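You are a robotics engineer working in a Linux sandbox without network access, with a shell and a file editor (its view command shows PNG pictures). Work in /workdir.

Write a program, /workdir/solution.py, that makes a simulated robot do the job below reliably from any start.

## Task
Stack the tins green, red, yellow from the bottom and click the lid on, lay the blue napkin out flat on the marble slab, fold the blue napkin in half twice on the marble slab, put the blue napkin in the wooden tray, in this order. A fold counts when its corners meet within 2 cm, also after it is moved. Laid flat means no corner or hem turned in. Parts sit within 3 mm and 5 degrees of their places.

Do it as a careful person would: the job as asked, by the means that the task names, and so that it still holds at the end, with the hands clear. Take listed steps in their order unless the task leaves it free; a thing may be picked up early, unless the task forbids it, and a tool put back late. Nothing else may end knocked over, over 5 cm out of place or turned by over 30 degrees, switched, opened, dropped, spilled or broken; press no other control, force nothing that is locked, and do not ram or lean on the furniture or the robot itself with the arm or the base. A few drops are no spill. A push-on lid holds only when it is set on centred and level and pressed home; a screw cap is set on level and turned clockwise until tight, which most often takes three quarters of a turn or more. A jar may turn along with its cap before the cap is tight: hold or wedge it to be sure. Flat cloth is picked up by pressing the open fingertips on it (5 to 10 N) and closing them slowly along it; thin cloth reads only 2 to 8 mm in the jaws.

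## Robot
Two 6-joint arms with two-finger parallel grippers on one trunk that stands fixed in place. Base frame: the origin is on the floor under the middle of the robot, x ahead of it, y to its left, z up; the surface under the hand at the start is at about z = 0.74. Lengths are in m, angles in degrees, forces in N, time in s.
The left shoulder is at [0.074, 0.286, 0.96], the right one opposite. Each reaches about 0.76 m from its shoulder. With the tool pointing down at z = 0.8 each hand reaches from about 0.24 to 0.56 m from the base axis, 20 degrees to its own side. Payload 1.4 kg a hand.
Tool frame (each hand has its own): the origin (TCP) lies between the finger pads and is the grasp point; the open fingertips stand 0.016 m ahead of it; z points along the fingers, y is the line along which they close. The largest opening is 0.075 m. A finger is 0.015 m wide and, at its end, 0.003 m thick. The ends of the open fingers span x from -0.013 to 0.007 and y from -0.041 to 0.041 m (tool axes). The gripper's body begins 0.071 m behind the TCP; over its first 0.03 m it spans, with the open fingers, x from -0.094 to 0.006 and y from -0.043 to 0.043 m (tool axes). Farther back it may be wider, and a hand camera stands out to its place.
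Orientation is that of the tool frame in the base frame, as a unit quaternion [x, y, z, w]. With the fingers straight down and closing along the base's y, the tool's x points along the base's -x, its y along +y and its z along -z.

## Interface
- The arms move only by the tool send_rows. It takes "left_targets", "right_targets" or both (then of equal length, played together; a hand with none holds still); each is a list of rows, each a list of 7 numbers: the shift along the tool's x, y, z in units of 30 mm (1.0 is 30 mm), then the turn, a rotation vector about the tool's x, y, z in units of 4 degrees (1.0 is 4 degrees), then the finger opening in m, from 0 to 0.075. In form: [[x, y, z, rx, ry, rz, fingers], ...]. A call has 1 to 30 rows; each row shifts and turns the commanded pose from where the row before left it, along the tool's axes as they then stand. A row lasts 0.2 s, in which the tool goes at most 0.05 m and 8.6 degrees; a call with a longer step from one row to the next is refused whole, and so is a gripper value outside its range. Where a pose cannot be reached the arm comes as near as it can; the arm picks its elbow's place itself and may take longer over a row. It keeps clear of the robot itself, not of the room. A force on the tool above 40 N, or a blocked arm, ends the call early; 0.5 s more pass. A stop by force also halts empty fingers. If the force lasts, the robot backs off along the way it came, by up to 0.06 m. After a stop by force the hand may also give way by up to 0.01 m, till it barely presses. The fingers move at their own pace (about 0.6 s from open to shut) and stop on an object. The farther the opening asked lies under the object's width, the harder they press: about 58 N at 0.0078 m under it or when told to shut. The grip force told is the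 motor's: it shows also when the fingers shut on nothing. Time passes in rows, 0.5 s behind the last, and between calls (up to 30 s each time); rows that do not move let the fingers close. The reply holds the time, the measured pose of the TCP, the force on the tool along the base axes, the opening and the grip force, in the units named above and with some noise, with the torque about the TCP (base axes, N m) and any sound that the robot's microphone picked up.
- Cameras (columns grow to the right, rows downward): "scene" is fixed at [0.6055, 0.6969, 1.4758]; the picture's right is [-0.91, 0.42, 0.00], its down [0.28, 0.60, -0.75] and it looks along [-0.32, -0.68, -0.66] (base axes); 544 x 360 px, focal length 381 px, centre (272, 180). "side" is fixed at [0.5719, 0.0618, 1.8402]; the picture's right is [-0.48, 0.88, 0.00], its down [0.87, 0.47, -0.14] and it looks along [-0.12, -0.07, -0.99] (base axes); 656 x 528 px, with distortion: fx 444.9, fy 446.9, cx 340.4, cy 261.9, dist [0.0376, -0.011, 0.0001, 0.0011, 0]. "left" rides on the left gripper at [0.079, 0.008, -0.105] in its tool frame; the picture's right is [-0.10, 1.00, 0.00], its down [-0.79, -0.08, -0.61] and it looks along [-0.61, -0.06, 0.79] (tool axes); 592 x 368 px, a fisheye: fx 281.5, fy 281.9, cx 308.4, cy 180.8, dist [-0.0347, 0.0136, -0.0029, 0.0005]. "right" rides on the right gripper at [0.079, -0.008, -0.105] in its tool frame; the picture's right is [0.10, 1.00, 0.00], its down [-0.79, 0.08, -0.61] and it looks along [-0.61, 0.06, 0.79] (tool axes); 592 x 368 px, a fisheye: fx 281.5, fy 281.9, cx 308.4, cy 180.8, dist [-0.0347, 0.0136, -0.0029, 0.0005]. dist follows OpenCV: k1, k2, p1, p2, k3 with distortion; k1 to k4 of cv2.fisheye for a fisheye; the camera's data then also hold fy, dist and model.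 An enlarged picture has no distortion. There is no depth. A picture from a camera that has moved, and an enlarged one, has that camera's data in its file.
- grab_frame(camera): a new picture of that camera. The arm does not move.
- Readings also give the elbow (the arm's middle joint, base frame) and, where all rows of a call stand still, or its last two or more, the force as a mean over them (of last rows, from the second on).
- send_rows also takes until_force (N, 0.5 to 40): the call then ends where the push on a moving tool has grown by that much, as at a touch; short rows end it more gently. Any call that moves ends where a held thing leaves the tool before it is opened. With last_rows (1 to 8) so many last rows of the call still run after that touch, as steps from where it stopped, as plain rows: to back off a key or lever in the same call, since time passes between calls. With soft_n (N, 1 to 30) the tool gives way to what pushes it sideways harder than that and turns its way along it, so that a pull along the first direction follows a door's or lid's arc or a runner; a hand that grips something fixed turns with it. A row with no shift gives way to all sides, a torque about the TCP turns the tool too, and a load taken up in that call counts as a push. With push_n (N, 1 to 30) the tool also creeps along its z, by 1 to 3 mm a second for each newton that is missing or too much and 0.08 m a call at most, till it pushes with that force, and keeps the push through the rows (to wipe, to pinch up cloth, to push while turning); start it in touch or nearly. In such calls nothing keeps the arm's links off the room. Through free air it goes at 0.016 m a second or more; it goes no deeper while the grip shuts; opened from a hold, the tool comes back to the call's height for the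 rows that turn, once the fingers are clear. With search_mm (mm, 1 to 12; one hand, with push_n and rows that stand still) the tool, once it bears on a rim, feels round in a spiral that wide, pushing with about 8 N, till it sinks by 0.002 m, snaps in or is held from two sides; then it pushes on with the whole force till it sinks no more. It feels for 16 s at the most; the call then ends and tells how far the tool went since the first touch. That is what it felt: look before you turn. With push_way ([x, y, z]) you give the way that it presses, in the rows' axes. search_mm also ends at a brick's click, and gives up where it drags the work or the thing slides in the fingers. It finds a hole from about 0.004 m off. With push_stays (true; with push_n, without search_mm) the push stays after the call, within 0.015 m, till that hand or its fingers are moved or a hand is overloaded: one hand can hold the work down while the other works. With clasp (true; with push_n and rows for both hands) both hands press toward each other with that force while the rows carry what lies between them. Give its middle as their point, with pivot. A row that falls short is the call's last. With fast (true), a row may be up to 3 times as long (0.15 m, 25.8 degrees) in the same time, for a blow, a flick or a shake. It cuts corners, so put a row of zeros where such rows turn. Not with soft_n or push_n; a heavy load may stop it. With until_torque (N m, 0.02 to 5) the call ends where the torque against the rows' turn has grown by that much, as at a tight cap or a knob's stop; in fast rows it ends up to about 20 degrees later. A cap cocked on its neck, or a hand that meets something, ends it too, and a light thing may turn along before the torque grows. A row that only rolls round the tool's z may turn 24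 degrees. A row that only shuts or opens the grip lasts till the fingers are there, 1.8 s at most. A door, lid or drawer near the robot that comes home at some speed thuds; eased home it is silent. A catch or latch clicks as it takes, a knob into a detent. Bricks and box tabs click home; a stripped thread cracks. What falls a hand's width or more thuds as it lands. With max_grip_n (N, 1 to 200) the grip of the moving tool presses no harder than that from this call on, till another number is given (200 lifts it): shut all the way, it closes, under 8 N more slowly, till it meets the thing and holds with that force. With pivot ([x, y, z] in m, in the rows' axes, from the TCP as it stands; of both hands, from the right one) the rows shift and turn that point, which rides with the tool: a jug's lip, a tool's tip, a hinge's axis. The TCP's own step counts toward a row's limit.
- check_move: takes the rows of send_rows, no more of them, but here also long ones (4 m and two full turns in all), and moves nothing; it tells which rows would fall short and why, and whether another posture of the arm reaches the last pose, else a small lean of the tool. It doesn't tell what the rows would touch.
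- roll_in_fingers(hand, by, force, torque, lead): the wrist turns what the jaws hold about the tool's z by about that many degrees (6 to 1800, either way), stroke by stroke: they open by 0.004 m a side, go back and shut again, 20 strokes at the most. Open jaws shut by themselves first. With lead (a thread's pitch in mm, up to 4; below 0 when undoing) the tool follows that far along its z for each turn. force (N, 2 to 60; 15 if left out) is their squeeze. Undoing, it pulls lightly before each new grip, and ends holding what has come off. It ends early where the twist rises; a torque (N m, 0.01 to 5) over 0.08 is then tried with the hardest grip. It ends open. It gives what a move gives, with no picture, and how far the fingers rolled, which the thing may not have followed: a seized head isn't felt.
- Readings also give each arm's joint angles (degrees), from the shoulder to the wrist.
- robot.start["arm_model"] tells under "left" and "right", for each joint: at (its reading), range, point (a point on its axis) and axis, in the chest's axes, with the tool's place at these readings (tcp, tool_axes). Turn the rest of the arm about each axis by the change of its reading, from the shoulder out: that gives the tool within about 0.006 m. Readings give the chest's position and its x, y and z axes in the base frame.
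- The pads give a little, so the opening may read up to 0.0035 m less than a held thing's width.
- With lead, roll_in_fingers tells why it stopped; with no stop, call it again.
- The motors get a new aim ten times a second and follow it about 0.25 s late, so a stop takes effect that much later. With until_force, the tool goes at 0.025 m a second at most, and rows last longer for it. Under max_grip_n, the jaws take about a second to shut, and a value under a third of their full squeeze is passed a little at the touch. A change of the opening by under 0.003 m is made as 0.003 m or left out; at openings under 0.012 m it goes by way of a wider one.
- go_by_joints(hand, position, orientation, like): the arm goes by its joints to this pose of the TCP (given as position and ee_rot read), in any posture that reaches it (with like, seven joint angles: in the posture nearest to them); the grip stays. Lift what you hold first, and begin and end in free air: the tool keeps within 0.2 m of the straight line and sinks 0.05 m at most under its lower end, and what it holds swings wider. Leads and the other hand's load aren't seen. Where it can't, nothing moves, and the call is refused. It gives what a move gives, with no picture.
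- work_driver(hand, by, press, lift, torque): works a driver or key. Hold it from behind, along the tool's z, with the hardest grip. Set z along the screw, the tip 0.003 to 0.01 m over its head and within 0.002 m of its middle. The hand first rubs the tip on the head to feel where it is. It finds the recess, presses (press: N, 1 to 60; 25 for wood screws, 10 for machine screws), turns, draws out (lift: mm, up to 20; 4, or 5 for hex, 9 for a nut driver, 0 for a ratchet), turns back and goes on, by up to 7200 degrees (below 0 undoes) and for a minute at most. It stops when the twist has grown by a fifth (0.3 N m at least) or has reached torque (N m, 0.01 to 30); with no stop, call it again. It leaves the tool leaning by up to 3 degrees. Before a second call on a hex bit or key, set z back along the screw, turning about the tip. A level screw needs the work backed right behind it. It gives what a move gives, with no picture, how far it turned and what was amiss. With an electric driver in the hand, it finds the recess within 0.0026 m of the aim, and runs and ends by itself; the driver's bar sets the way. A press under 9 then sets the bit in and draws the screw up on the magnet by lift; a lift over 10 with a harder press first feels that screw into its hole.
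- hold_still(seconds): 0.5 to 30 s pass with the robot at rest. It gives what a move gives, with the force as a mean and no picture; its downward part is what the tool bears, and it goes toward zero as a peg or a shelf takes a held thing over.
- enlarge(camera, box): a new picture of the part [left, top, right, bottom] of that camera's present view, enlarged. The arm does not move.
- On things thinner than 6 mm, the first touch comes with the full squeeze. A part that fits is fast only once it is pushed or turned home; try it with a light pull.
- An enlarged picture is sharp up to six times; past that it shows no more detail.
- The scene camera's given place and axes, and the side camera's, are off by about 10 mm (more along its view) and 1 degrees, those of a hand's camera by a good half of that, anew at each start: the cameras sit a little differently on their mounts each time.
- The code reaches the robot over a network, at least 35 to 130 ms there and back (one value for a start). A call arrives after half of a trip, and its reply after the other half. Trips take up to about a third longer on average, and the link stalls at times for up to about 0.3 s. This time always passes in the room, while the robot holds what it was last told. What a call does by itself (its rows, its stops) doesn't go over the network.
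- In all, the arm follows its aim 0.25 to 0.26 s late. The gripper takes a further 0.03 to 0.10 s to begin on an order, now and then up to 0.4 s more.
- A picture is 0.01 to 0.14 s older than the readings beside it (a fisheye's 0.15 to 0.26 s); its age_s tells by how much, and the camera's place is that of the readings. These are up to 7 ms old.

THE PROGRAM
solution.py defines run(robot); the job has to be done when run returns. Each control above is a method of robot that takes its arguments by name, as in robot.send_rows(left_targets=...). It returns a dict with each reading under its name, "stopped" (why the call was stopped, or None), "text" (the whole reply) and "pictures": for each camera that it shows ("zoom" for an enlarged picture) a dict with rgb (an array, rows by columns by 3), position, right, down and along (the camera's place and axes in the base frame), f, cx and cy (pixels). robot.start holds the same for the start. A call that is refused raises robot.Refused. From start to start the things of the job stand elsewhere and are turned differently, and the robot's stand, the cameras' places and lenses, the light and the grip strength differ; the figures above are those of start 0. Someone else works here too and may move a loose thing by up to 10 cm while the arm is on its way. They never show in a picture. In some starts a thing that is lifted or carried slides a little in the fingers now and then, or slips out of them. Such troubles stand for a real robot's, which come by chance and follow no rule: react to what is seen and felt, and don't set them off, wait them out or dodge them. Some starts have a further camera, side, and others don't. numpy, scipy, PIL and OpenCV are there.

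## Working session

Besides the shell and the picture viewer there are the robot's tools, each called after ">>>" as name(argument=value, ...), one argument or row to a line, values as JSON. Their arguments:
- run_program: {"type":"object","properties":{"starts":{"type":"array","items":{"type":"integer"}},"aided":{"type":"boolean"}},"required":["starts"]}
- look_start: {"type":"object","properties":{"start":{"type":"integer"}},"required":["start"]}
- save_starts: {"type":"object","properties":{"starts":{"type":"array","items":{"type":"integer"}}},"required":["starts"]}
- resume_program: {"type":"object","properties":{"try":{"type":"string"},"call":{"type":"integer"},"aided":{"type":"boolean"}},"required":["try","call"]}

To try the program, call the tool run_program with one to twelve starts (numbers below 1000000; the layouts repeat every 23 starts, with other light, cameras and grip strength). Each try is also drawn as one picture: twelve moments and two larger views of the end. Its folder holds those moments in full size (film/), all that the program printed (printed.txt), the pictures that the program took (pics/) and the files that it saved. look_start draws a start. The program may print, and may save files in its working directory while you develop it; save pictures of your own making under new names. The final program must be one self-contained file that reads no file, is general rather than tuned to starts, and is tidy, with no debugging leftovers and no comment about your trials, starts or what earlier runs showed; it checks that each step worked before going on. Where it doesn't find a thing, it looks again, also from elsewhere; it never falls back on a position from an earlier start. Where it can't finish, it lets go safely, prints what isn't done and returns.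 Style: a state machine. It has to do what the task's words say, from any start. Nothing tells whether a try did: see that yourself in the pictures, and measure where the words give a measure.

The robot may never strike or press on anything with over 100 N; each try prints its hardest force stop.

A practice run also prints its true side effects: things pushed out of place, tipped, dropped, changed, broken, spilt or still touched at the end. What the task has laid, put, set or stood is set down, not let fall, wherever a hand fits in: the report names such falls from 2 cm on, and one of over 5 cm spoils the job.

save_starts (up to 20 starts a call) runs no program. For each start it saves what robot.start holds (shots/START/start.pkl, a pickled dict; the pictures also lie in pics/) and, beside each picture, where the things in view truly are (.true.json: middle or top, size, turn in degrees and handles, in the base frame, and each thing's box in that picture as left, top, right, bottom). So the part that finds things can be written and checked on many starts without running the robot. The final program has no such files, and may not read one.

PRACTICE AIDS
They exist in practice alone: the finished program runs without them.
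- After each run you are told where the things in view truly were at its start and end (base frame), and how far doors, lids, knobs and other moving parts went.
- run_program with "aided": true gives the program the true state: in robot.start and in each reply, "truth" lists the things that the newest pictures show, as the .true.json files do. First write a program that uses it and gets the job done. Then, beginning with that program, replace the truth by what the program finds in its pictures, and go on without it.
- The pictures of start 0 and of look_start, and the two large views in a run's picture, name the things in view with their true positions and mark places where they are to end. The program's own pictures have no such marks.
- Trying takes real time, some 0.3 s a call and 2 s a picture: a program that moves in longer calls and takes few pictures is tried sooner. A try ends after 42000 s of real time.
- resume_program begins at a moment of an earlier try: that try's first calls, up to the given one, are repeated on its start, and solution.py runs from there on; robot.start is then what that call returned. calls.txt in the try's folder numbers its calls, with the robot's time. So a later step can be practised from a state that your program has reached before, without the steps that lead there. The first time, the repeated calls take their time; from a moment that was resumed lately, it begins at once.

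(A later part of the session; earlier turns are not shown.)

```bash
cd /workdir; wc -l src/*.py exp/*.py dev/*.py; cat src/a_geometry.py src/c_rig.py
```

```text
   243 src/a_geometry.py
   180 src/b1_view.py
   127 src/b2_tiffin.py
   145 src/b3_napkin.py
   455 src/c_rig.py
   269 src/d_tiffin.py
   242 src/e_cloth.py
   321 src/e_napkin.py
   145 src/f_job.py
    26 exp/c1.py
    12 exp/c2.py
    18 exp/c3.py
    15 exp/c4.py
    23 exp/cal3.py
    24 exp/cal4.py
    23 exp/calib.py
    48 exp/common.py
    49 exp/common2.py
    61 exp/common3.py
    60 exp/common4.py
     8 exp/d1.py
    28 exp/d2.py
    15 exp/d3.py
    25 exp/d4.py
    14 exp/d5.py
    24 exp/d6.py
     9 exp/d7.py
    22 exp/d8.py
    25 exp/e1.py
     5 exp/f1.py
    24 exp/f2.py
     4 exp/f3.py
     8 exp/f4.py
    12 exp/f5.py
     1 exp/film.py
     1 exp/full.py
     2 exp/g.py
    17 exp/g1.py
    24 exp/g2.py
     8 exp/g3.py
     3 exp/g4.py
   149 exp/geom0.py
    26 exp/h.py
    20 exp/i.py
    33 exp/ident.py
    17 exp/j.py
     8 exp/k.py
   104 exp/lib0.py
    24 exp/loop.py
    40 exp/loop1.py
    25 exp/p.py
    19 exp/probe.py
    21 exp/s1.py
    18 exp/s2.py
    27 exp/t1.py
    91 exp/two.py
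    78 exp/view0.py
     8 exp/w1.py
    24 exp/z1.py
    22 exp/z2.py
    16 dev/cal1.py
    27 dev/cal2.py
    15 dev/cal5.py
    76 dev/clothhooks.py
    46 dev/dry.py
    24 dev/dry2.py
    16 dev/dry3.py
    20 dev/dry4.py
     9 dev/ed.py
    29 dev/ff.py
    40 dev/hooks.py
    19 dev/id2.py
    32 dev/jobhooks.py
    28 dev/lib.py
     7 dev/m.py
    19 dev/mont.py
    29 dev/n.py
    25 dev/naps.py
    23 dev/r.py
    19 dev/rem.py
    14 dev/seq.py
    15 dev/show.py
    13 dev/summ.py
    15 dev/t.py
    23 dev/t_cloth.py
    11 dev/t_cyc.py
    19 dev/t_f1.py
    22 dev/t_f1b.py
    13 dev/t_f1c.py
    15 dev/t_f2.py
    15 dev/t_f2b.py
    27 dev/t_f2c.py
    19 dev/t_f2d.py
    20 dev/t_fit.py
    24 dev/t_fold.py
    23 dev/t_kin.py
    19 dev/t_lane.py
    15 dev/t_m2.py
    26 dev/t_relief.py
     6 dev/t_sc.py
    22 dev/t_tins.py
    11 dev/t_tips.py
    17 dev/t_tray.py
     7 dev/v.py
     5 dev/v1.py
    11 dev/v2.py
     9 dev/vv.py
  4474 total
"""Stacks and closes a tiffin, then spreads a napkin, folds it twice and puts it in the tray.

Everything is measured with the hand cameras. The marble slab serves as the target against
which the arms are calibrated, and as the reference in every later picture.
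"""
import collections
import contextlib
import functools
import itertools
from dataclasses import dataclass

import cv2
import numpy as np
from scipy import ndimage
from scipy.optimize import least_squares
from scipy.spatial.distance import cdist
from scipy.spatial.transform import Rotation

HANDS = ("left", "right")
AHEAD, LEFT, UP = np.eye(3)
FINGERS_DOWN = np.diag([-1.0, 1.0, -1.0])

TABLE_HEIGHT = 0.74
SLAB_SIDE, SLAB_THICKNESS = 0.37, 0.01
MARBLE_TINT = np.array([1.06, 1.0, 0.87])

# A tin is placed by the middle line of its bead, the lid by its outer edge.
RIM_RADIUS, RIM_HEIGHT, BEAD_RADIUS = 0.0428, 0.0445, 0.00175
LID_RADIUS, LID_HEIGHT, KNOB_HEIGHT = 0.045, 0.0065, 0.0215
TIN_PITCH, LID_PITCH = 0.04, 0.002
SCAN_STEP = 0.00025

NAPKIN_SIDE, FOLD_TOLERANCE = 0.31, 0.013
TRAY_SIDE, TRAY_WALL, TRAY_FLOOR, TRAY_HEIGHT = 0.215, 0.005, 0.005, 0.022

JAW_OPEN = 0.075
TIP_AHEAD = 0.016
JOINT_STIFFNESS = np.array([75.0, 75.0, 75.0, 10.0, 10.0, 10.0])


class Setback(Exception):
    """A step did not work out; the job may look again and retry."""


# ---------------------------------------------------------------- geometry

def norm(v):
    return np.linalg.norm(v, axis=-1)


def unit(v):
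    v = np.asarray(v, float)
    return v / np.maximum(norm(v), 1e-12)[..., None]


def turn(rotvec):
    rotvec = np.array(rotvec, float)
    return Rotation.from_rotvec(rotvec.reshape(-1, 3)).as_matrix().reshape(rotvec.shape + (3,))


def rotvec_of(matrix):
    return Rotation.from_matrix(matrix).as_rotvec()


def turn_onto(a, b):
    """The smallest rotation that takes direction a to direction b."""
    a, b = unit(a), unit(b)
    axis = np.cross(a, b)
    return turn(unit(axis) * np.arctan2(norm(axis), a @ b))


def pose(axes, origin):
    origin = np.asarray(origin, float)
    result = np.zeros(np.broadcast_shapes(np.shape(axes)[:-2], origin.shape[:-1]) + (4, 4))
    result[..., :3, :3], result[..., :3, 3], result[..., 3, 3] = axes, origin, 1
    return result


def small_pose(six):
    return pose(turn(six[3:6]), six[:3])


def inverse(frame):
    back = np.swapaxes(frame[..., :3, :3], -1, -2)
    return pose(back, -(back @ frame[..., :3, 3:])[..., 0])


def apply(frame, points):
    """Points given in a frame, in its parent's axes; a stack of frames gives a stack of point lists."""
    origin = frame[:3, 3] if frame.ndim == 2 else frame[..., None, :3, 3]
    return np.asarray(points, float) @ np.swapaxes(frame[..., :3, :3], -1, -2) + origin


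def shifted(frame, shift):
    return pose(frame[..., :3, :3], frame[..., :3, 3] + shift)


def blend(a, b, shares):
    shares = np.asarray(shares)[..., None]
    axes = a[:3, :3] @ turn(shares * rotvec_of(a[:3, :3].T @ b[:3, :3]))
    return pose(axes, a[:3, 3] + shares * (b[:3, 3] - a[:3, 3]))


def gap(a, b):
    """Distance (m) and angle (degrees) between two poses."""
    step = inverse(a) @ b
    return norm(step[..., :3, 3]), np.degrees(norm(rotvec_of(step[..., :3, :3])))


def at_height(xy, z):
    xy = np.asarray(xy, float)[..., :2]
    return np.concatenate([xy, np.broadcast_to(z, xy.shape[:-1])[..., None]], axis=-1)


def level(v):
    return at_height(v, 0.0)


def heading(angle):
    return np.stack([np.cos(angle), np.sin(angle), np.zeros_like(angle, float)], axis=-1)


def bearing(v):
    return np.arctan2(v[..., 1], v[..., 0])


def wrap(angle, period=2 * np.pi):
    return (angle + period / 2) % period - period / 2


def yawed(angle):
    return turn(np.asarray(angle)[..., None] * UP)


def ring(centre, radius, count=12):
    return centre + radius * heading(np.arange(count) * 2 * np.pi / count)


def disc(centre, radius):
    return np.concatenate([ring(centre, radius), ring(centre, 0.6 * radius, 8), ring(centre, 0.25 * radius, 4)])


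def combinations(*ranges):
    return [axis.ravel() for axis in np.meshgrid(*ranges, indexing="ij")]


def hand_pose(tip, yaw, tilt, towards=None):
    """Fingers down at tip, the camera facing yaw, then tilted to point towards a bearing (yaw if none)."""
    axis = np.cross(heading(yaw if towards is None else towards), UP)
    return pose(turn(axis * np.asarray(tilt)[..., None]) @ yawed(yaw) @ FINGERS_DOWN, tip)


@dataclass
class Square:
    """A level square, given by the middle of its top."""
    centre: np.ndarray
    yaw: float
    side: float

    def outward(self, index):
        return heading(self.yaw + np.asarray(index) * np.pi / 2)

    def outline(self, per_side=1):
        sides, shares = combinations(np.arange(4), np.linspace(-1, 1, per_side, endpoint=False))
        return self.centre + self.side / 2 * (self.outward(sides) + shares[:, None] * self.outward(sides + 1))

    def beyond(self, points):
        """How far points lie outside of the square, seen from above."""
        return np.abs((points - self.centre) @ self.outward([0, 1]).T).max(-1) - self.side / 2


# ---------------------------------------------------------------- arm kinematics

class Chain:
    """One arm up to the point between its fingertips: a turret, three parallel hinges, a yaw and a roll."""

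    def __init__(self, model, chest):
        used = [i for i, axis in enumerate(model["axis"]) if norm(axis) > 0.5]
        self.home = np.radians(model["at"])[used]
        self.limits = np.radians(model["range"])[used]
        self.points = apply(chest, model["point"])[used]
        self.axes = unit(np.array(model["axis"])[used] @ chest[:3, :3].T)
        tool_axes = turn(rotvec_of(np.array(model["tool_axes"]).T))
        self.tool = chest @ pose(tool_axes, model["tcp"] + TIP_AHEAD * tool_axes[:, 2])
        self.foot = self.points[0]
        along = np.linalg.lstsq(np.c_[self.axes[4], -self.axes[5]], self.points[5] - self.points[4], rcond=None)[0]
        self.points[4] = self.points[5] = self.points[5] + along[1] * self.axes[5]
        self.wrist_in_tool = apply(inverse(self.tool), self.points[5])
        outward = unit(np.cross(self.axes[1], UP))
        outward *= np.sign(outward @ (self.points[3] - self.foot))
        flat = np.c_[(self.points - self.foot) @ outward, self.points[:, 2]]
        self.shoulder = flat[1]
        self.lengths = norm(np.diff(flat[1:5], axis=0))
        hinge, last_link = np.cross(outward, UP), unit(self.points[4] - self.points[3])
        natural = [UP, hinge, hinge, hinge, np.cross(last_link, hinge), self.tool[:3, 2]]
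        self.signs = np.sign(np.sum(self.axes * natural, axis=1))
        self.zero = self.home - self.signs * self._natural_angles(self.tool)[0]

    def links(self, angles):
        """The motion of each link from its home place."""
        turns = turn(self.axes * (angles - self.home)[..., None])
        steps = pose(turns, self.points - (turns @ self.points[..., None])[..., 0])
        return np.stack(list(itertools.accumulate(np.moveaxis(steps, -3, 0), np.matmul)), axis=-3)

    def forward(self, angles):
        return self.links(angles)[..., 5, :, :] @ self.tool

    def joints(self, angles):
        """A point on each joint's axis, and the axes."""
        links = self.links(angles)
        turns = links[..., :3, :3]
        return (turns @ self.points[..., None])[..., 0] + links[..., :3, 3], (turns @ self.axes[..., None])[..., 0]

    def torques(self, angles, point, force):
        """The joint torques that exert a force at a point of the hand."""
        points, axes = self.joints(angles)
        return np.sum(np.cross(point[..., None, :] - points, force) * axes, -1)

    def _natural_angles(self, tool):
        x_axis, z_axis = tool[..., :3, 0], tool[..., :3, 2]
        wrist = tool[..., :3, :3] @ self.wrist_in_tool + tool[..., :3, 3]
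        swing = bearing(wrist - self.foot)
        outward = heading(swing)
        hinge = np.cross(outward, UP)
        pitch = np.arctan2(z_axis[..., 2], np.sum(z_axis * outward, -1))
        yaw = np.arcsin(np.clip(np.sum(z_axis * hinge, -1), -1, 1))
        yaw_axis = unit(np.cross(z_axis, hinge))
        roll = np.arctan2(np.sum(np.cross(yaw_axis, x_axis) * z_axis, -1), np.sum(yaw_axis * x_axis, -1))
        upper, fore, last = self.lengths
        reach = norm((wrist - self.foot)[..., :2]) - last * np.cos(pitch) - self.shoulder[0]
        rise = wrist[..., 2] - last * np.sin(pitch) - self.shoulder[1]
        cosine = (reach ** 2 + rise ** 2 - upper ** 2 - fore ** 2) / (2 * upper * fore)
        bend = -np.arccos(np.clip(cosine, -1, 1))
        lift = np.arctan2(rise, reach) - np.arctan2(fore * np.sin(bend), upper + fore * np.cos(bend))
        return np.stack([swing, lift, bend, wrap(pitch - lift - bend), yaw, roll], -1), cosine

    def solve(self, tool):
        """Joint angles for tool poses, and the degrees left to the nearest limit or to a straight elbow."""
        natural, cosine = self._natural_angles(tool)
        angles = self.zero + self.signs * natural
        room = np.minimum(angles - self.limits[:, 0], self.limits[:, 1] - angles).min(-1)
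        elbow_room = -natural[..., 2] - np.radians(12) - 3 * np.maximum(cosine - 1, 0)
        return angles, np.degrees(np.minimum(room, elbow_room))


# ---------------------------------------------------------------- the arms

# Balls that wrap the hand: x, y, z from the shut fingertips, the share of the opening that adds to y, and the radius.
HAND_BALLS = np.array([[x, side * y, z, side / 2, radius]
                       for x, y, z, radius in [(-0.003, 0.001, -0.012, 0.012), (-0.014, 0.003, -0.042, 0.021),
                                               (-0.015, 0.008, -0.078, 0.025), (-0.07, 0.008, -0.078, 0.025)]
                       for side in (-1, 1)] + [[0.083, 0, -0.128, 0, 0.025], [-0.044, 0, -0.11, 0, 0.05]])
ARM_RADII = np.r_[HAND_BALLS[:, 4], 0.045, 0.045, 0.05, 0.045, 0.045, 0.055, 0.045, 0.045, 0.055]
NO_ARM = np.zeros((len(ARM_RADII), 3))
OPEN_FINGERTIPS = np.array([[0.0064, -0.039, -0.001], [0.0064, 0.039, -0.001]])
FINGER_SHAPE = np.array([[0.009, -0.002, 0.002], [0.009, 0.006, 0.002], [-0.008, -0.002, 0.002],
                         [-0.06, -0.002, -0.085], [0.004, -0.002, -0.085], [0.004, 0.03, -0.085]])
PALM_SHAPE = np.array(list(itertools.product((-0.094, 0.008), (-0.046, 0.046), (-0.08, -0.117))))


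def arms_apart(balls, others):
    squares = np.sum(balls ** 2, -1)[..., None] + np.sum(others ** 2, -1)[..., None, :] - 2 * balls @ np.swapaxes(others, -1, -2)
    return (np.sqrt(np.abs(squares)) - ARM_RADII[:, None] - ARM_RADII).min((-1, -2))


class Arm:
    """One arm: its readings, what it was last told, and how its true pose differs from the read one."""

    # Spreads of the calibrated errors: joint zeros, sag per N m, the camera's mount and the arm's.
    SPREAD = np.r_[np.radians([0.6, 0.6, 0.6, 3, 2.5, 3]), np.radians([0.01, 0.04, 0.04, 0.3, 0.3, 0.3]),
                   [0.008] * 3, np.radians([0.5] * 3), [0.004] * 3, np.radians([0.3, 1.0, 0.1])]
    SAG = np.radians([0, 0.14, 0, 0.35, 0.7, 0])
    PLAY = np.radians(0.12)

    def __init__(self, name, start):
        self.name = name
        chest = pose(np.array(start["chest axes"]).T, start["chest position"])
        self.chain = Chain(start["arm_model"][name], chest)
        self.lens = View(start["pictures"][name])
        self.mount = inverse(self.chain.tool) @ self.lens.frame
        self.errors = np.zeros(len(self.SPREAD))
        self.play = np.zeros(6)
        self.balance = np.ones(3, np.float32)
        self.read(start)
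        self.aim = self.angles
        self.jaw = self.opening

    def read(self, reply):
        axes = Rotation.from_quat(reply[self.name + "_ee_rot"]).as_matrix()
        self.angles = self.chain.solve(pose(axes, reply[self.name + "_position"] + TIP_AHEAD * axes[:, 2]))[0]
        self.opening = float(np.clip(reply[self.name + "_opening"], 0, JAW_OPEN))
        self.squeeze = reply[self.name + "_finger_force"]
        self.force = np.array(reply.get(self.name + "_mean force", reply[self.name + "_wrist_force"]))

    def _bend(self, angles, errors):
        """True minus read joint angles."""
        hand = self.chain.forward(angles) @ np.array([-0.04, 0, -0.12, 1])
        return errors[:6] + (self.SAG + errors[6:12]) * self.chain.torques(angles, hand[..., :3], -10 * UP)

    def _stand(self, errors):
        """How the whole arm is displaced; the readings are about right in the home posture."""
        home = self.chain.forward(self.chain.home + self._bend(self.chain.home, errors))
        return shifted(small_pose(errors[18:]), self.chain.tool[:3, 3]) @ pose(np.eye(3), -home[:3, 3])

    def true_pose(self, angles, errors=None, play=None):
        errors = self.errors if errors is None else errors
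        bent = angles + self._bend(angles, errors) + (self.play if play is None else play)
        return self._stand(errors) @ self.chain.forward(bent)
< truncated lines 418-538 >
...end(self, tracks, jaws=None):
        """Plays one list of joint aims per arm, a row each; a step that is too long for a row is halved."""
        tracks = {arm: np.array([arm.aim, *track]) for arm, track in tracks.items()}
        rows = {arm: arm.rows(track, (jaws or {}).get(arm, arm.jaw)) for arm, track in tracks.items()}
        too_long = np.any([(norm(steps[:, :3]) > 1.63) | (norm(steps[:, 3:6]) > 2.1) for steps in rows.values()], axis=0)
        if too_long.any():
            long = np.flatnonzero(too_long)
            return self.send({arm: np.insert(track[1:], long, (track[long] + track[long + 1]) / 2, 0) for arm, track in tracks.items()},
                             {arm: np.repeat(steps[:, 6], 1 + too_long) for arm, steps in rows.items()})
        for first in range(0, len(too_long), 30):
            reply = self.robot.send_rows(**{arm.name + "_targets": rows[arm][first:first + 30].tolist() for arm in rows})
            self.note(reply)
            for arm, track in tracks.items():
                arm.aim, arm.jaw = track[:first + 31][-1], rows[arm][:first + 30][-1, 6]
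            if reply["stopped"] or "out of reach" in reply["text"]:
                for arm in tracks:
                    arm.aim = arm.angles
                raise Setback(f"the arm was stopped: {reply['stopped'] or 'out of reach'}")

    def swing(self, goals, pace=0.045):
        """Moves arms straight in joint space."""
        count = 1
        while True:
            tracks = {arm: np.linspace(arm.aim, goal, count + 1) for arm, goal in goals.items()}
            steps = [gap(arm.chain.forward(track[:-1]), arm.chain.forward(track[1:])) for arm, track in tracks.items()]
            excess = max(max(way.max() / pace, angle.max() / 8) for way, angle in steps)
            if excess <= 1:
                return self.send({arm: track[1:] for arm, track in tracks.items()})
            count = int(np.ceil(count * excess))

    def follow(self, routes, pace=0.03):
        """Moves hands together along straight lines through lists of poses; pace is in metres a row."""
        routes = {arm: np.array([arm.true_pose(arm.aim), *route]) for arm, route in routes.items()}
        needs = [np.maximum(way / pace, angle / 7) for way, angle in (gap(r[:-1], r[1:]) for r in routes.values())]
        counts = np.maximum(np.ceil(np.max(needs, axis=0)), 1).astype(int)
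        tracks = {}
        for arm, route in routes.items():
            poses = np.concatenate([blend(a, b, np.arange(1, n + 1) / n) for a, b, n in zip(route, route[1:], counts)])
            angles, room = arm.solve(poses)
            if room.min() < -12:
                raise Setback(f"the {arm.name} arm cannot follow its way")
            tracks[arm] = np.clip(angles, *arm.chain.limits.T)
        self.send(tracks)

    def go(self, arm, target, pace=0.03):
        self.follow({arm: [target]}, pace)

    def travel(self, arm, target, opening=JAW_OPEN):
        """Takes an empty hand to a pose, by a detour if something is in the way."""
        goal, widest = arm.solve(target)[0], max(opening, arm.opening)
        arm.jaw = opening
        need = min(0.025, self.clearance(arm, np.array([arm.angles, goal]), widest).min() - 0.003)
        if self.clearance(arm, np.linspace(arm.angles, goal, 25), widest).min() < need:
            middle = (arm.angles + goal) / 2
            vias = middle + self.random.normal(size=(200, 6)) * np.linspace(0.1, 0.6, 200)[:, None]
            vias, room = arm.chain.solve(arm.chain.forward(vias))
            vias = vias[room > 3]
            ways = np.concatenate([np.linspace(arm.angles, vias, 14), np.linspace(vias, goal, 14)])
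            clear = self.clearance(arm, ways, widest).min(0)
            if clear.max() < min(need, 0.003):
                raise Setback(f"no free way for the {arm.name} arm")
            self.swing({arm: vias[np.argmax(np.minimum(clear, need) - 0.002 * norm(vias - middle))]})
        self.swing({arm: goal})

    def settle(self, targets, within=0.001, tries=8):
        """Nudges the aims until the joints' friction and sag no longer keep the hands off their poses."""
        for _ in range(tries):
            aims = {}
            for arm, target in targets.items():
                way, angle = gap(arm.pose, target)
                if way > within or angle > 1.0:
                    aims[arm] = arm.aim + np.clip(arm.solve(target)[0] - arm.angles, -0.03, 0.03)
            if not aims:
                break
            self.swing(aims)

    def press(self, forces, rows=2, air=0.0):
        """Goes through a gap of air, then shifts the aims so that the soft joints add these forces at the fingertips."""
        tracks = {}
        for arm, force in forces.items():
            touch = arm.shifted_aims(air * unit(force))
            tracks[arm] = np.linspace(touch, touch + arm.chain.torques(arm.angles, arm.tip, force) / JOINT_STIFFNESS, rows + 1)
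        self.send(tracks)

    def set_jaws(self, openings):
        self.send({arm: [arm.aim] for arm in openings}, openings)

    def rest_pose(self, arm):
        side = np.sign(arm.chain.foot[1])
        return hand_pose(at_height(arm.chain.foot + 0.27 * heading(0.7 * side), 1.03), 0.7 * side, 0.4)

    def rest(self, arm):
        if gap(arm.pose, self.rest_pose(arm))[0] > 0.03:
            self.travel(arm, self.rest_pose(arm))

    # ------------------------------------------------------------ looking

    def sight(self, arm, poses, points):
        """Which points the camera would see, past its open fingers and the other arm, from hand poses."""
        cameras = poses @ arm.camera_in_hand()
        local = apply(inverse(cameras), points)
        across, down = np.moveaxis(local[..., :2] / np.maximum(local[..., 2:], 1e-3), -1, 0)
        past_fingers = (down < -0.16 + 0.7 * np.clip(np.abs(across) - 0.35, 0, 0.6)) | ((np.abs(across) < 0.18) & (down < 0.2))
        other = self.other(arm)
        eyes = cameras[..., None, :3, 3]
        balls = other.balls(other.angles) - eyes
        rays = unit(points - eyes)
        along = np.maximum(rays @ np.swapaxes(balls, -1, -2), 0)
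        past_arm = (norm(balls)[..., None, :] ** 2 - along ** 2 > ARM_RADII ** 2)[..., 2:].all(-1)
        return past_fingers & past_arm & (np.abs(across) < 1.0) & (down > -1.05)

    def lookouts(self, arm, middle, heights, count=6000):
        """Reachable, clear hand poses around a point, and their joint angles."""
        random = self.random.uniform
        swing = arm.outward(middle) + random(-0.7, 0.7, count)
        tips = at_height(arm.chain.foot + random(0.15, 0.62, (count, 1)) * heading(swing), self.table + random(*heights, count))
        poses = hand_pose(tips, swing + random(-1.8, 1.8, count), random(0, 0.9, count), swing + random(-1.2, 1.2, count))
        poses = poses[(arm.chain.solve(poses)[1] > 7) & (tips[:, 0] > 0.24) & (np.abs(swing) < 1.2)]
        angles = arm.solve(poses)[0]
        clear = self.clearance(arm, angles) > 0.03
        return poses[clear], angles[clear]

    def go_look(self, arm, points, steepness=1.0, away_from=None):
        """Takes an open hand to where its camera sees the points at about that sine of slope, and returns the view."""
        poses, angles = self.lookouts(arm, points.mean(0), (0.14, 0.45))
        eyes = (poses @ arm.camera_in_hand())[:, :3, 3]
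        score = (4 * self.sight(arm, poses, points).mean(1) - 2 * np.abs(unit(eyes[:, None] - points)[..., 2] - steepness).mean(1)
                 - 0.05 * np.abs(angles - arm.angles).max(1))
        if away_from is not None:
            score += 3 * np.minimum(norm(eyes - away_from), 0.2)
        best = np.argsort(-score)[:30]
        direct = self.clearance(arm, np.linspace(arm.angles, angles[best], 12)[2:]).min(0) > 0.025
        for choice in best[np.argsort(-score[best] - 0.3 * direct)][::10]:
            with contextlib.suppress(Setback):
                self.travel(arm, poses[choice])
                return self.look(arm, points)
        raise Setback(f"the {arm.name} arm cannot get to where it would see")

    def snapshot(self, arm, points):
        """An enlarged picture from a hand's camera that takes in the points, with the robot masked out."""
        self.wait()
        lens = arm.lens
        lens.frame = arm.pose @ arm.camera_in_hand()
        pixels = np.clip(lens.project(points), [60, 0], lens.size - [60, 0])
        low = np.minimum(pixels.min(0), lens.size - 100)
        box = np.r_[low, np.maximum(pixels.max(0), low + [100, 40])]
        view = View(self.robot.enlarge(camera=arm.name, box=[int(v) for v in box])["pictures"]["zoom"], arm.balance)
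        view.frame = lens.frame
        view.cover(apply(arm.pose, PALM_SHAPE))
        for side in (-1, 1):
            view.cover(apply(arm.pose, (FINGER_SHAPE + [0, arm.opening / 2, 0]) * [1, side, 1]))
        other = self.other(arm)
        for middle, radius in zip(other.balls(other.angles), ARM_RADII):
            view.cover(middle + ring(0, radius) @ turn_onto(UP, middle - view.eye).T)
        return view

    def register(self, arm, view, spread, doubts):
        """Corrects a view's pose, and the arm's play with it, by the slab's edges; returns those edges."""
        def camera(play):
            return arm.true_pose(arm.angles, play=play) @ arm.camera_in_hand()

        for doubt in doubts:
            edges = slab_edges(view, self.slab, doubt)
            arm.play = least_squares(lambda play: np.r_[edge_misfit(camera(play), edges, self.slab), play / spread],
                                     np.zeros(6), loss="soft_l1", x_scale=0.01).x
            view.frame = camera(arm.play)
        return edges

    def look(self, arm, points):
        arm.play = np.zeros(6)
        view = self.snapshot(arm, points)
        self.register(arm, view, Arm.PLAY, [0.02])
        return view

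    # ------------------------------------------------------------ calibrating

    def locate_slab(self):
        """Finds the slab roughly, from the hands' present places or else from others."""
        for swing in (None, 0.0, -0.6, 0.6):
            if swing is not None:
                self.swing({arm: arm.solve(hand_pose(at_height(arm.chain.foot + 0.27 * heading(swing), 1.0), swing, 0.25))[0]
                            for arm in self.arms})
            cameras = HANDS + ("scene",)
            views = [View(self.robot.grab_frame(camera=name)["pictures"][name]) for name in cameras]
            score, slab = max((find_slab(view) for view in views), key=lambda found: found[0])
            if score > 0.45:
                self.slab = slab
                return
        raise Setback("the marble slab is not in sight")

    def measure_fingertips(self, arm):
        """Holds the open fingers in front of the slab and returns the rays to their tips."""
        poses, angles = self.lookouts(arm, self.slab.centre, (0.12, 0.2))
        eyes = (poses @ arm.camera_in_hand())[:, None, :3, 3]
        rays = unit(apply(poses, OPEN_FINGERTIPS) - eyes)
        behind = eyes + rays * (self.slab.centre[2] - eyes[..., 2:]) / np.minimum(rays[..., 2:], -0.01)
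        order = np.argsort(self.slab.beyond(behind).max(1) + 0.02 * np.abs(angles - arm.angles).max(1))
        for choice in order[:40:10]:
            self.travel(arm, poses[choice])
            tips = apply(arm.pose, OPEN_FINGERTIPS)
            view = self.snapshot(arm, apply(arm.pose, ring(0, 0.058)))
            rays = find_fingertips(view, view.project(tips))
            if rays is not None:
                return rays
        raise Setback(f"the {arm.name} fingertips cannot be made out")

    def sight_slab(self, arm, count=10):
        """Views the slab from postures that differ much; returns joint angles, view and edge rays for each."""
        outline = self.slab.outline(8)
        poses, angles = self.lookouts(arm, self.slab.centre, (0.12, 0.35))
        seen = self.sight(arm, poses, outline).mean(1)
        good = seen >= min(0.6, np.percentile(seen, 90))
        poses, angles, chosen = poses[good], angles[good], [seen[good].argmax()]
        weights = np.array([2, 2, 1.5, 2, 2, 0.7])
        while len(chosen) < count:
            chosen.append(norm((angles[:, None] - angles[chosen]) * weights).min(1).argmax())
        sightings = []
        while chosen:
            nearest = min(chosen, key=lambda i: np.abs(angles[i] - arm.angles).max())
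            chosen.remove(nearest)
            self.travel(arm, poses[nearest])
            view = self.snapshot(arm, Square(self.slab.centre, self.slab.yaw, SLAB_SIDE + 0.08).outline(4))
            edges = self.register(arm, view, 0.06, [0.13, 0.05, 0.012])
            arm.play = np.zeros(6)
            if len(set(edges[:, 0])) >= 3:
                sightings.append((arm.angles, view, edges))
        if len(sightings) < 6:
            raise Setback(f"the {arm.name} camera saw too little of the slab")
        return list(zip(*sightings))

    def calibrate(self):
        """Fits both arms' errors and the slab's place to views of the slab and of the fingertips."""
        angles, views, edges, tips = {}, {}, {}, {}
        for arm in self.arms:
            self.rest(self.other(arm))
            angles[arm], views[arm], edges[arm] = self.sight_slab(arm)
            tips[arm] = self.measure_fingertips(arm)
        spread = np.r_[0.05, 0.05, 0.003, 0.1, Arm.SPREAD, Arm.SPREAD]

        def unpack(values):
            values = values * spread
            slab = Square(self.slab.centre + values[:3], self.slab.yaw + values[3], SLAB_SIDE)
            return slab, dict(zip(self.arms, values[4:].reshape(2, -1)))

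        def cameras(arm, errors):
            return arm.true_pose(np.array(angles[arm]), errors[arm]) @ arm.camera_in_hand(errors[arm])

        def misfit(values):
            slab, errors = unpack(values)
            parts = [values]
            for arm in self.arms:
                rays = unit(apply(inverse(arm.camera_in_hand(errors[arm])), OPEN_FINGERTIPS))
                parts.append((rays - tips[arm]).ravel() / 0.002)
                parts += [edge_misfit(camera, seen, slab) / 2 for camera, seen in zip(cameras(arm, errors), edges[arm])]
            return np.concatenate(parts)

        values = np.zeros(len(spread))
        for doubt in (0.015, 0.006, 0.004):
            values = least_squares(misfit, values, loss="soft_l1", max_nfev=25, ftol=1e-4).x
            slab, errors = unpack(values)
            for arm in self.arms:
                for view, camera in zip(views[arm], cameras(arm, errors)):
                    view.frame = camera
                edges[arm] = [slab_edges(view, slab, doubt) for view in views[arm]]
        if np.median(np.abs(misfit(values))) > 0.7 or min(sum(map(len, edges[arm])) for arm in self.arms) < 500:
            raise Setback("the views of the slab do not agree")
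        self.slab = slab
        for arm in self.arms:
            arm.errors = errors[arm]
            arm.balance = arm.balance * white_balance(views[arm], slab)
```

```bash
cd /workdir; cat src/e_cloth.py
```

```text
# ---------------------------------------------------------------- handling cloth

@dataclass
class Bite:
    """A pinch at the cloth's edge: the point on the edge, the direction into the cloth, and how much that direction matters."""
    edge: np.ndarray
    inward: np.ndarray
    keenness: float = 3.0
    depth: float = 0.028
    dip: float = np.radians(2)
    later: callable = lambda poses, yaws: 0

    @classmethod
    def astride(cls, point, across, width, keenness=30.0):
        """A pinch with both fingertips on the cloth, which raises a ridge through a point."""
        return cls(point - (width / 2 - 0.01) * across, across, keenness, width - 0.01, 0.0)

    @property
    def width(self):
        return self.depth + 0.01

    @property
    def middle(self):
        return self.edge + (self.depth - self.width / 2) * self.inward


def drape(start, end, curve=1.25):
    """Points from a high start to a low end along which hanging cloth is laid out without slack."""
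    heights = np.linspace(1, 0, 7)[:, None]
    return end + level(start - end) * heights ** curve + (start - end) * UP * heights


class ClothHands:
    """Pinching cloth up, carrying it and letting it go, with one hand or both."""

    def __init__(self, rig):
        self.rig = rig
        self.holders, self.misses = [], 0

    # ------------------------------------------------------------ planning

    def pinch_options(self, arm, bite, other_balls):
        """The cheapest hand poses for a bite, the outer fingertip a little the lower, and their costs."""
        rolls, tilts = np.radians(combinations(np.arange(-112.5, 113, 7.5), np.arange(-42, 46, 6)))
        yaws = arm.outward(bite.middle) + rolls + wrap(bearing(bite.inward) - arm.outward(bite.middle), np.radians(7.5))
        fingertips = bite.middle + np.array([-1, 1])[:, None, None] * bite.width / 2 * heading(yaws + np.pi / 2)
        surfaces = self.rig.on_surface(np.concatenate([fingertips + offset for offset in ring(0, 0.012, 4)]))[..., 2]
        lowest_edge = np.clip(0.05 * tilts, -0.008, 0.006)[:, None] * AHEAD
        middles = at_height(fingertips.mean(0), surfaces.max(0) + bite.width / 2 * np.sin(bite.dip))
        poses = hand_pose(middles, yaws, tilts) @ pose(np.eye(3), -lowest_edge)
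        poses[:, :3, :3] = turn(bite.dip * np.cross(bite.inward, UP)) @ poses[:, :3, :3]
        askew = wrap(yaws + np.pi / 2 - bearing(bite.inward), np.pi)
        costs = (sum(self.rig.strain(arm, shifted(poses, lift * UP), 0.04, other_balls=other_balls) for lift in (0, 0.035))
                 + bite.keenness * askew ** 2 + bite.later(poses, yaws) + tilts ** 2 + 0.02 * rolls ** 2 + 200 * np.ptp(surfaces, axis=0))
        cheapest = np.argsort(costs)[:100]
        return poses[cheapest], costs[cheapest]

    def plan_pinches(self, bites):
        """A pose for each hand's bite, and their cost."""
        other_balls = NO_ARM if len(bites) == 2 else None
        poses, costs = zip(*(self.pinch_options(arm, bite, other_balls) for arm, bite in bites.items()))
        total = costs[0]
        if len(bites) == 2:
            first, second = (arm.balls(arm.solve(options)[0], 0.04) for arm, options in zip(bites, poses))
            apart = arms_apart(first[:, None], second)
            total = costs[0][:, None] + costs[1] + np.where(apart > 0.012, np.maximum(1 - apart / 0.04, 0), np.inf)
        picks = np.unravel_index(total.argmin(), total.shape)
        return {arm: options[pick] for arm, options, pick in zip(bites, poses, picks)}, total.min()

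    @staticmethod
    def overturn(arm, goal, twist):
        """The cost of pinching so that the wrist is overturned once it has made a twist on its way to a goal."""
        return lambda poses, yaws: 3 * np.maximum(np.abs(yaws + twist - arm.outward(goal)) - 1.85, 0) ** 2

    def stiff_carry(self, arm, way, turned):
        """The cost of pinching so that the hand, once turned, cannot keep its attitude along a way."""
        return lambda poses, yaws: 3 * np.minimum(self.rig.strain(arm, pose(turned @ poses[:, :3, :3], way[:, None]), 0.025, (), NO_ARM), 2).mean(0)

    def nearest_route(self, arm, start, wishes, other_balls=None, rigour=5):
        """Hand poses at the wished places; where reach and room demand it they lean about the held edge, or else wring it."""
        steps = np.array([-75, -58, -42, -28, -16, -7, 0, 7, 16, 28, 42, 58, 75])
        rolls, slants, leans = np.radians(combinations(steps[1:-1], steps, np.arange(-78, 79, 13)))
        closing = wishes[:, None, :3, 1]
        turns = yawed(rolls) @ turn(leans[:, None] * unit(np.cross(UP, closing))) @ turn(slants[:, None] * closing)
        options = pose(turns @ wishes[:, None, :3, :3], wishes[:, None, :3, 3])
        late = 8 * np.linspace(0, 1, len(wishes))[:, None] ** 8
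        costs = (0.5 + late) * leans ** 2 + (rigour + late) * (rolls ** 2 + slants ** 2) + 100 * (arm.chain.solve(options)[1] < 0)
        kept = np.arange(len(wishes))[:, None], np.argsort(costs)[:, :600]
        costs = costs[kept] + 3 * self.rig.strain(arm, options[kept], 0.025, other_balls=other_balls)
        return self.rig.cheapest_route(arm, options[kept], costs, start)

    def plan_carry(self, starts, ways, twist, lean, rigour):
        """Routes through each hand's points, and their cost; the hands turn by twist and end leaning into the last leg."""
        ways = {arm: np.array([starts[arm][:3, 3], *way]) for arm, way in ways.items()}
        legs = np.diff(list(ways.values()), axis=1)
        counts = np.ceil(norm(legs).max(0) / 0.044).astype(int)
        shares = np.linspace(0, 1, counts.sum() + 1)[1:]
        lean_axis = np.cross(UP, unit(level(legs[:, -1].sum(0))))
        turns = turn(lean * shares[:, None] ** 2 * lean_axis) @ yawed(twist * np.minimum(2 * shares, 1))
        wishes = {arm: pose(turns @ starts[arm][:3, :3],
                            np.concatenate([np.linspace(a, b, n + 1)[1:] for a, b, n in zip(way, way[1:], counts)]))
                  for arm, way in ways.items()}
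        plans = []
        for order in itertools.permutations(ways):
            routes, total, balls = {}, 0.0, None if len(ways) == 1 else NO_ARM
            for arm in order:
                routes[arm], cost = self.nearest_route(arm, starts[arm], wishes[arm], balls, rigour)
                total, balls = total + cost, arm.balls(arm.solve(routes[arm])[0], 0.025)[:, None]
            plans.append((routes, total / len(shares)))
        return min(plans, key=lambda plan: plan[1])

    # ------------------------------------------------------------ doing

    @staticmethod
    def holds_cloth(arm):
        return 0.0008 < arm.opening < 0.02

    def check_hold(self, arms):
        if not all(map(self.holds_cloth, arms)):
            raise Setback("the napkin slipped from the fingers")

    def touch(self, bites, force):
        """Presses each hand's fingertips on the cloth at its bite."""
        rig = self.rig
        for other in map(rig.other, reversed(bites)):
            if other not in self.holders:
                rig.rest(other)
        poses, cost = self.plan_pinches(bites)
        if np.isinf(cost):
            raise Setback("the napkin cannot be reached there")
        for arm, target in poses.items():
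            rig.travel(arm, shifted(target, 0.035 * UP - 0.025 * target[:3, 2]), bites[arm].width)
        over = {arm: shifted(target, 0.007 * UP) for arm, target in poses.items()}
        rig.follow({arm: [shifted(target, 0.025 * UP), target] for arm, target in over.items()}, 0.015)
        rig.settle(over, 0.0012, 3)
        rig.press(dict.fromkeys(bites, -force * UP), 2, 0.006)

    def pinch(self, bites):
        """Shuts the fingertips slowly along the cloth, the inner ones staying put; after a miss they press harder."""
        rig = self.rig
        self.touch(bites, 6 + 2 * (self.misses % 3))
        self.holders += bites
        rig.press({arm: 1.5 * bite.inward for arm, bite in bites.items()}, 1)
        shut = np.r_[np.linspace(0, 0.65, 7)[1:], 1]
        try:
            rig.send({arm: arm.shifted_aims(shut[:, None] * bite.width / 2 * bite.inward) for arm, bite in bites.items()},
                     {arm: (1 - shut) * bite.width for arm, bite in bites.items()})
        except Setback:
            rig.set_jaws(dict.fromkeys(bites, 0.0))
        self.misses = 0 if all(map(self.holds_cloth, bites)) else self.misses + 1
        if self.misses:
            self.release(bites)
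            raise Setback("the cloth did not come up between the fingers")

    def gather(self, bites, force, lift=0.0):
        """Raises a ridge between the fingertips and shuts them on it, lifted by so much; a ridge that bunches is spread again."""
        rig = self.rig
        self.touch(bites, force)
        pressed = {arm: [arm.aim] * 5 for arm in bites}
        openings = {arm: bite.width * np.linspace(1, 0.3, 6) for arm, bite in bites.items()}
        self.holders += bites
        rig.send(pressed, {arm: openings[arm][1:] for arm in bites})
        if lift:
            rig.send({arm: [arm.solve(shifted(arm.pose, lift * UP))[0]] * 2 for arm in bites})
        rig.set_jaws(dict.fromkeys(bites, 0.0))
        if not all(self.holds_cloth(arm) and arm.opening < JAM for arm in bites):
            self.holders = []
            rig.set_jaws({arm: openings[arm][-1] for arm in bites})
            rig.send(pressed, {arm: openings[arm][-2::-1] for arm in bites})
            self.withdraw(bites)
            raise Setback("the cloth did not come up in a clean ridge")

    def sweep(self, arm, spot, outward):
        """Pins the cloth at a spot with one fingertip while the other, a little higher, brushes outward over it."""
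        bite = Bite(spot, -outward, 10.0, 0.004, np.radians(-2))
        openings = np.linspace(bite.width, JAW_OPEN, 10)[1:]
        self.touch({arm: bite}, 4)
        self.rig.send({arm: arm.shifted_aims(0.6 * (openings - bite.width)[:, None] * outward)}, {arm: openings})
        self.withdraw([arm])

    def carry(self, ways, twist=0.0, lean=0.0, pace=0.03, rigour=5):
        """Takes the holding hands through their points, pausing at the top."""
        routes, cost = self.plan_carry({arm: arm.pose for arm in ways}, ways, twist, lean, rigour)
        if np.isinf(cost):
            raise Setback("no free way for the napkin")
        heights = np.mean(list(routes.values()), axis=0)[:, 2, 3]
        stops = sorted({0, 1 + heights.argmax(), len(heights)})
        for first, last in zip(stops, stops[1:]):
            self.rig.follow({arm: route[first:last] for arm, route in routes.items()}, pace)
            self.check_hold(ways)

    def release(self, arms):
        """Opens the jaws and draws the fingers out backwards."""
        rig, arms = self.rig, list(arms)
        self.holders = [arm for arm in self.holders if arm not in arms]
        rig.set_jaws(dict.fromkeys(arms, 0.025))
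        self.withdraw(arms)

    def withdraw(self, arms):
        steps = np.array([[0, 0.002], [0.012, 0.002], [0.024, 0.002], [0.035, 0.004], [0.04, 0.015], [0.04, 0.035]])
        self.rig.follow({arm: self.nearest_route(arm, arm.pose, shifted(arm.pose, steps @ [-arm.pose[:3, 2], UP]))[0]
                         for arm in arms}, 0.014)

    def plan_slide(self, arm, start, goal, twist, facing, leads):
        """The cost of sliding cloth with an arm, that arm, and its hand's poses."""
        rig, best_lead = self.rig, leads[0]
        yaws, tilts, leads = combinations(facing + np.radians(np.arange(0, 360, 15)), np.radians(np.arange(-40, 41, 10)), leads)
        shares = np.linspace(0, 1, int(max(norm(goal - start) / 0.014, abs(twist) / 0.08)) + 4)[:, None]
        chords = shares * np.sinc(shares * twist / 2 / np.pi) / np.sinc(twist / 2 / np.pi)
        middles = start + chords[..., None] * (yawed((shares - 1) * twist / 2) @ (goal - start))
        tips = middles + leads[:, None] * heading(facing + shares * twist)
        floor = rig.on_surface(goal)[2]
        poses = hand_pose(at_height(tips, floor + 0.006), yaws + shares * twist, tilts)
        stations = poses[np.linspace(0, len(poses) - 1, 5).astype(int)]
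        costs = (sum(rig.strain(arm, shifted(stations, lift * UP), JAW_OPEN, (), NO_ARM).sum(0) for lift in (0, 0.035))
                 + 2 * wrap(yaws - facing, np.pi) ** 2 + tilts ** 2 + 30 * np.abs(leads - best_lead)
                 + 10 * (rig.on_surface(tips + ring(0, 0.015, 4)[:, None, None])[..., 2] != floor).any(1).mean(0))
        return costs.min(), arm, poses[:, costs.argmin()]

    def slide(self, start, goal, twist, facing, leads, force=6):
        """Moves flat cloth like a sheet, its middle from start to goal, under open fingertips that face a bearing.

        They press at one of the leads ahead of its middle, the first if they can.
        """
        rig = self.rig
        cost, arm, poses = min((self.plan_slide(arm, start, goal, twist, facing, leads) for arm in rig.arms), key=lambda plan: plan[0])
        if np.isinf(cost):
            raise Setback("the napkin cannot be slid there")
        rig.rest(rig.other(arm))
        rig.travel(arm, shifted(poses[0], 0.035 * UP))
        rig.go(arm, poses[0], 0.015)
        rig.settle({arm: poses[0]}, 0.0015, 2)
        rig.press({arm: -force * UP}, 3)
        angles, touched = arm.solve(poses)[0], arm.tip
        track = angles + arm.chain.torques(angles, poses[:, :3, 3], -force * UP) / JOINT_STIFFNESS
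        rig.send({arm: track[1:] - track[0] + arm.aim})
        lag = level(poses[-1, :3, 3] - poses[0, :3, 3] + touched - arm.tip)
        rig.swing({arm: arm.aim + arm.solve(shifted(poses[-1], lag))[0] - angles[-1]}, 0.012)
        rig.swing({arm: arm.solve(shifted(arm.pose, 0.002 * UP))[0]}, 0.015)
        rig.go(arm, shifted(poses[-1], 0.035 * UP), 0.015)
```

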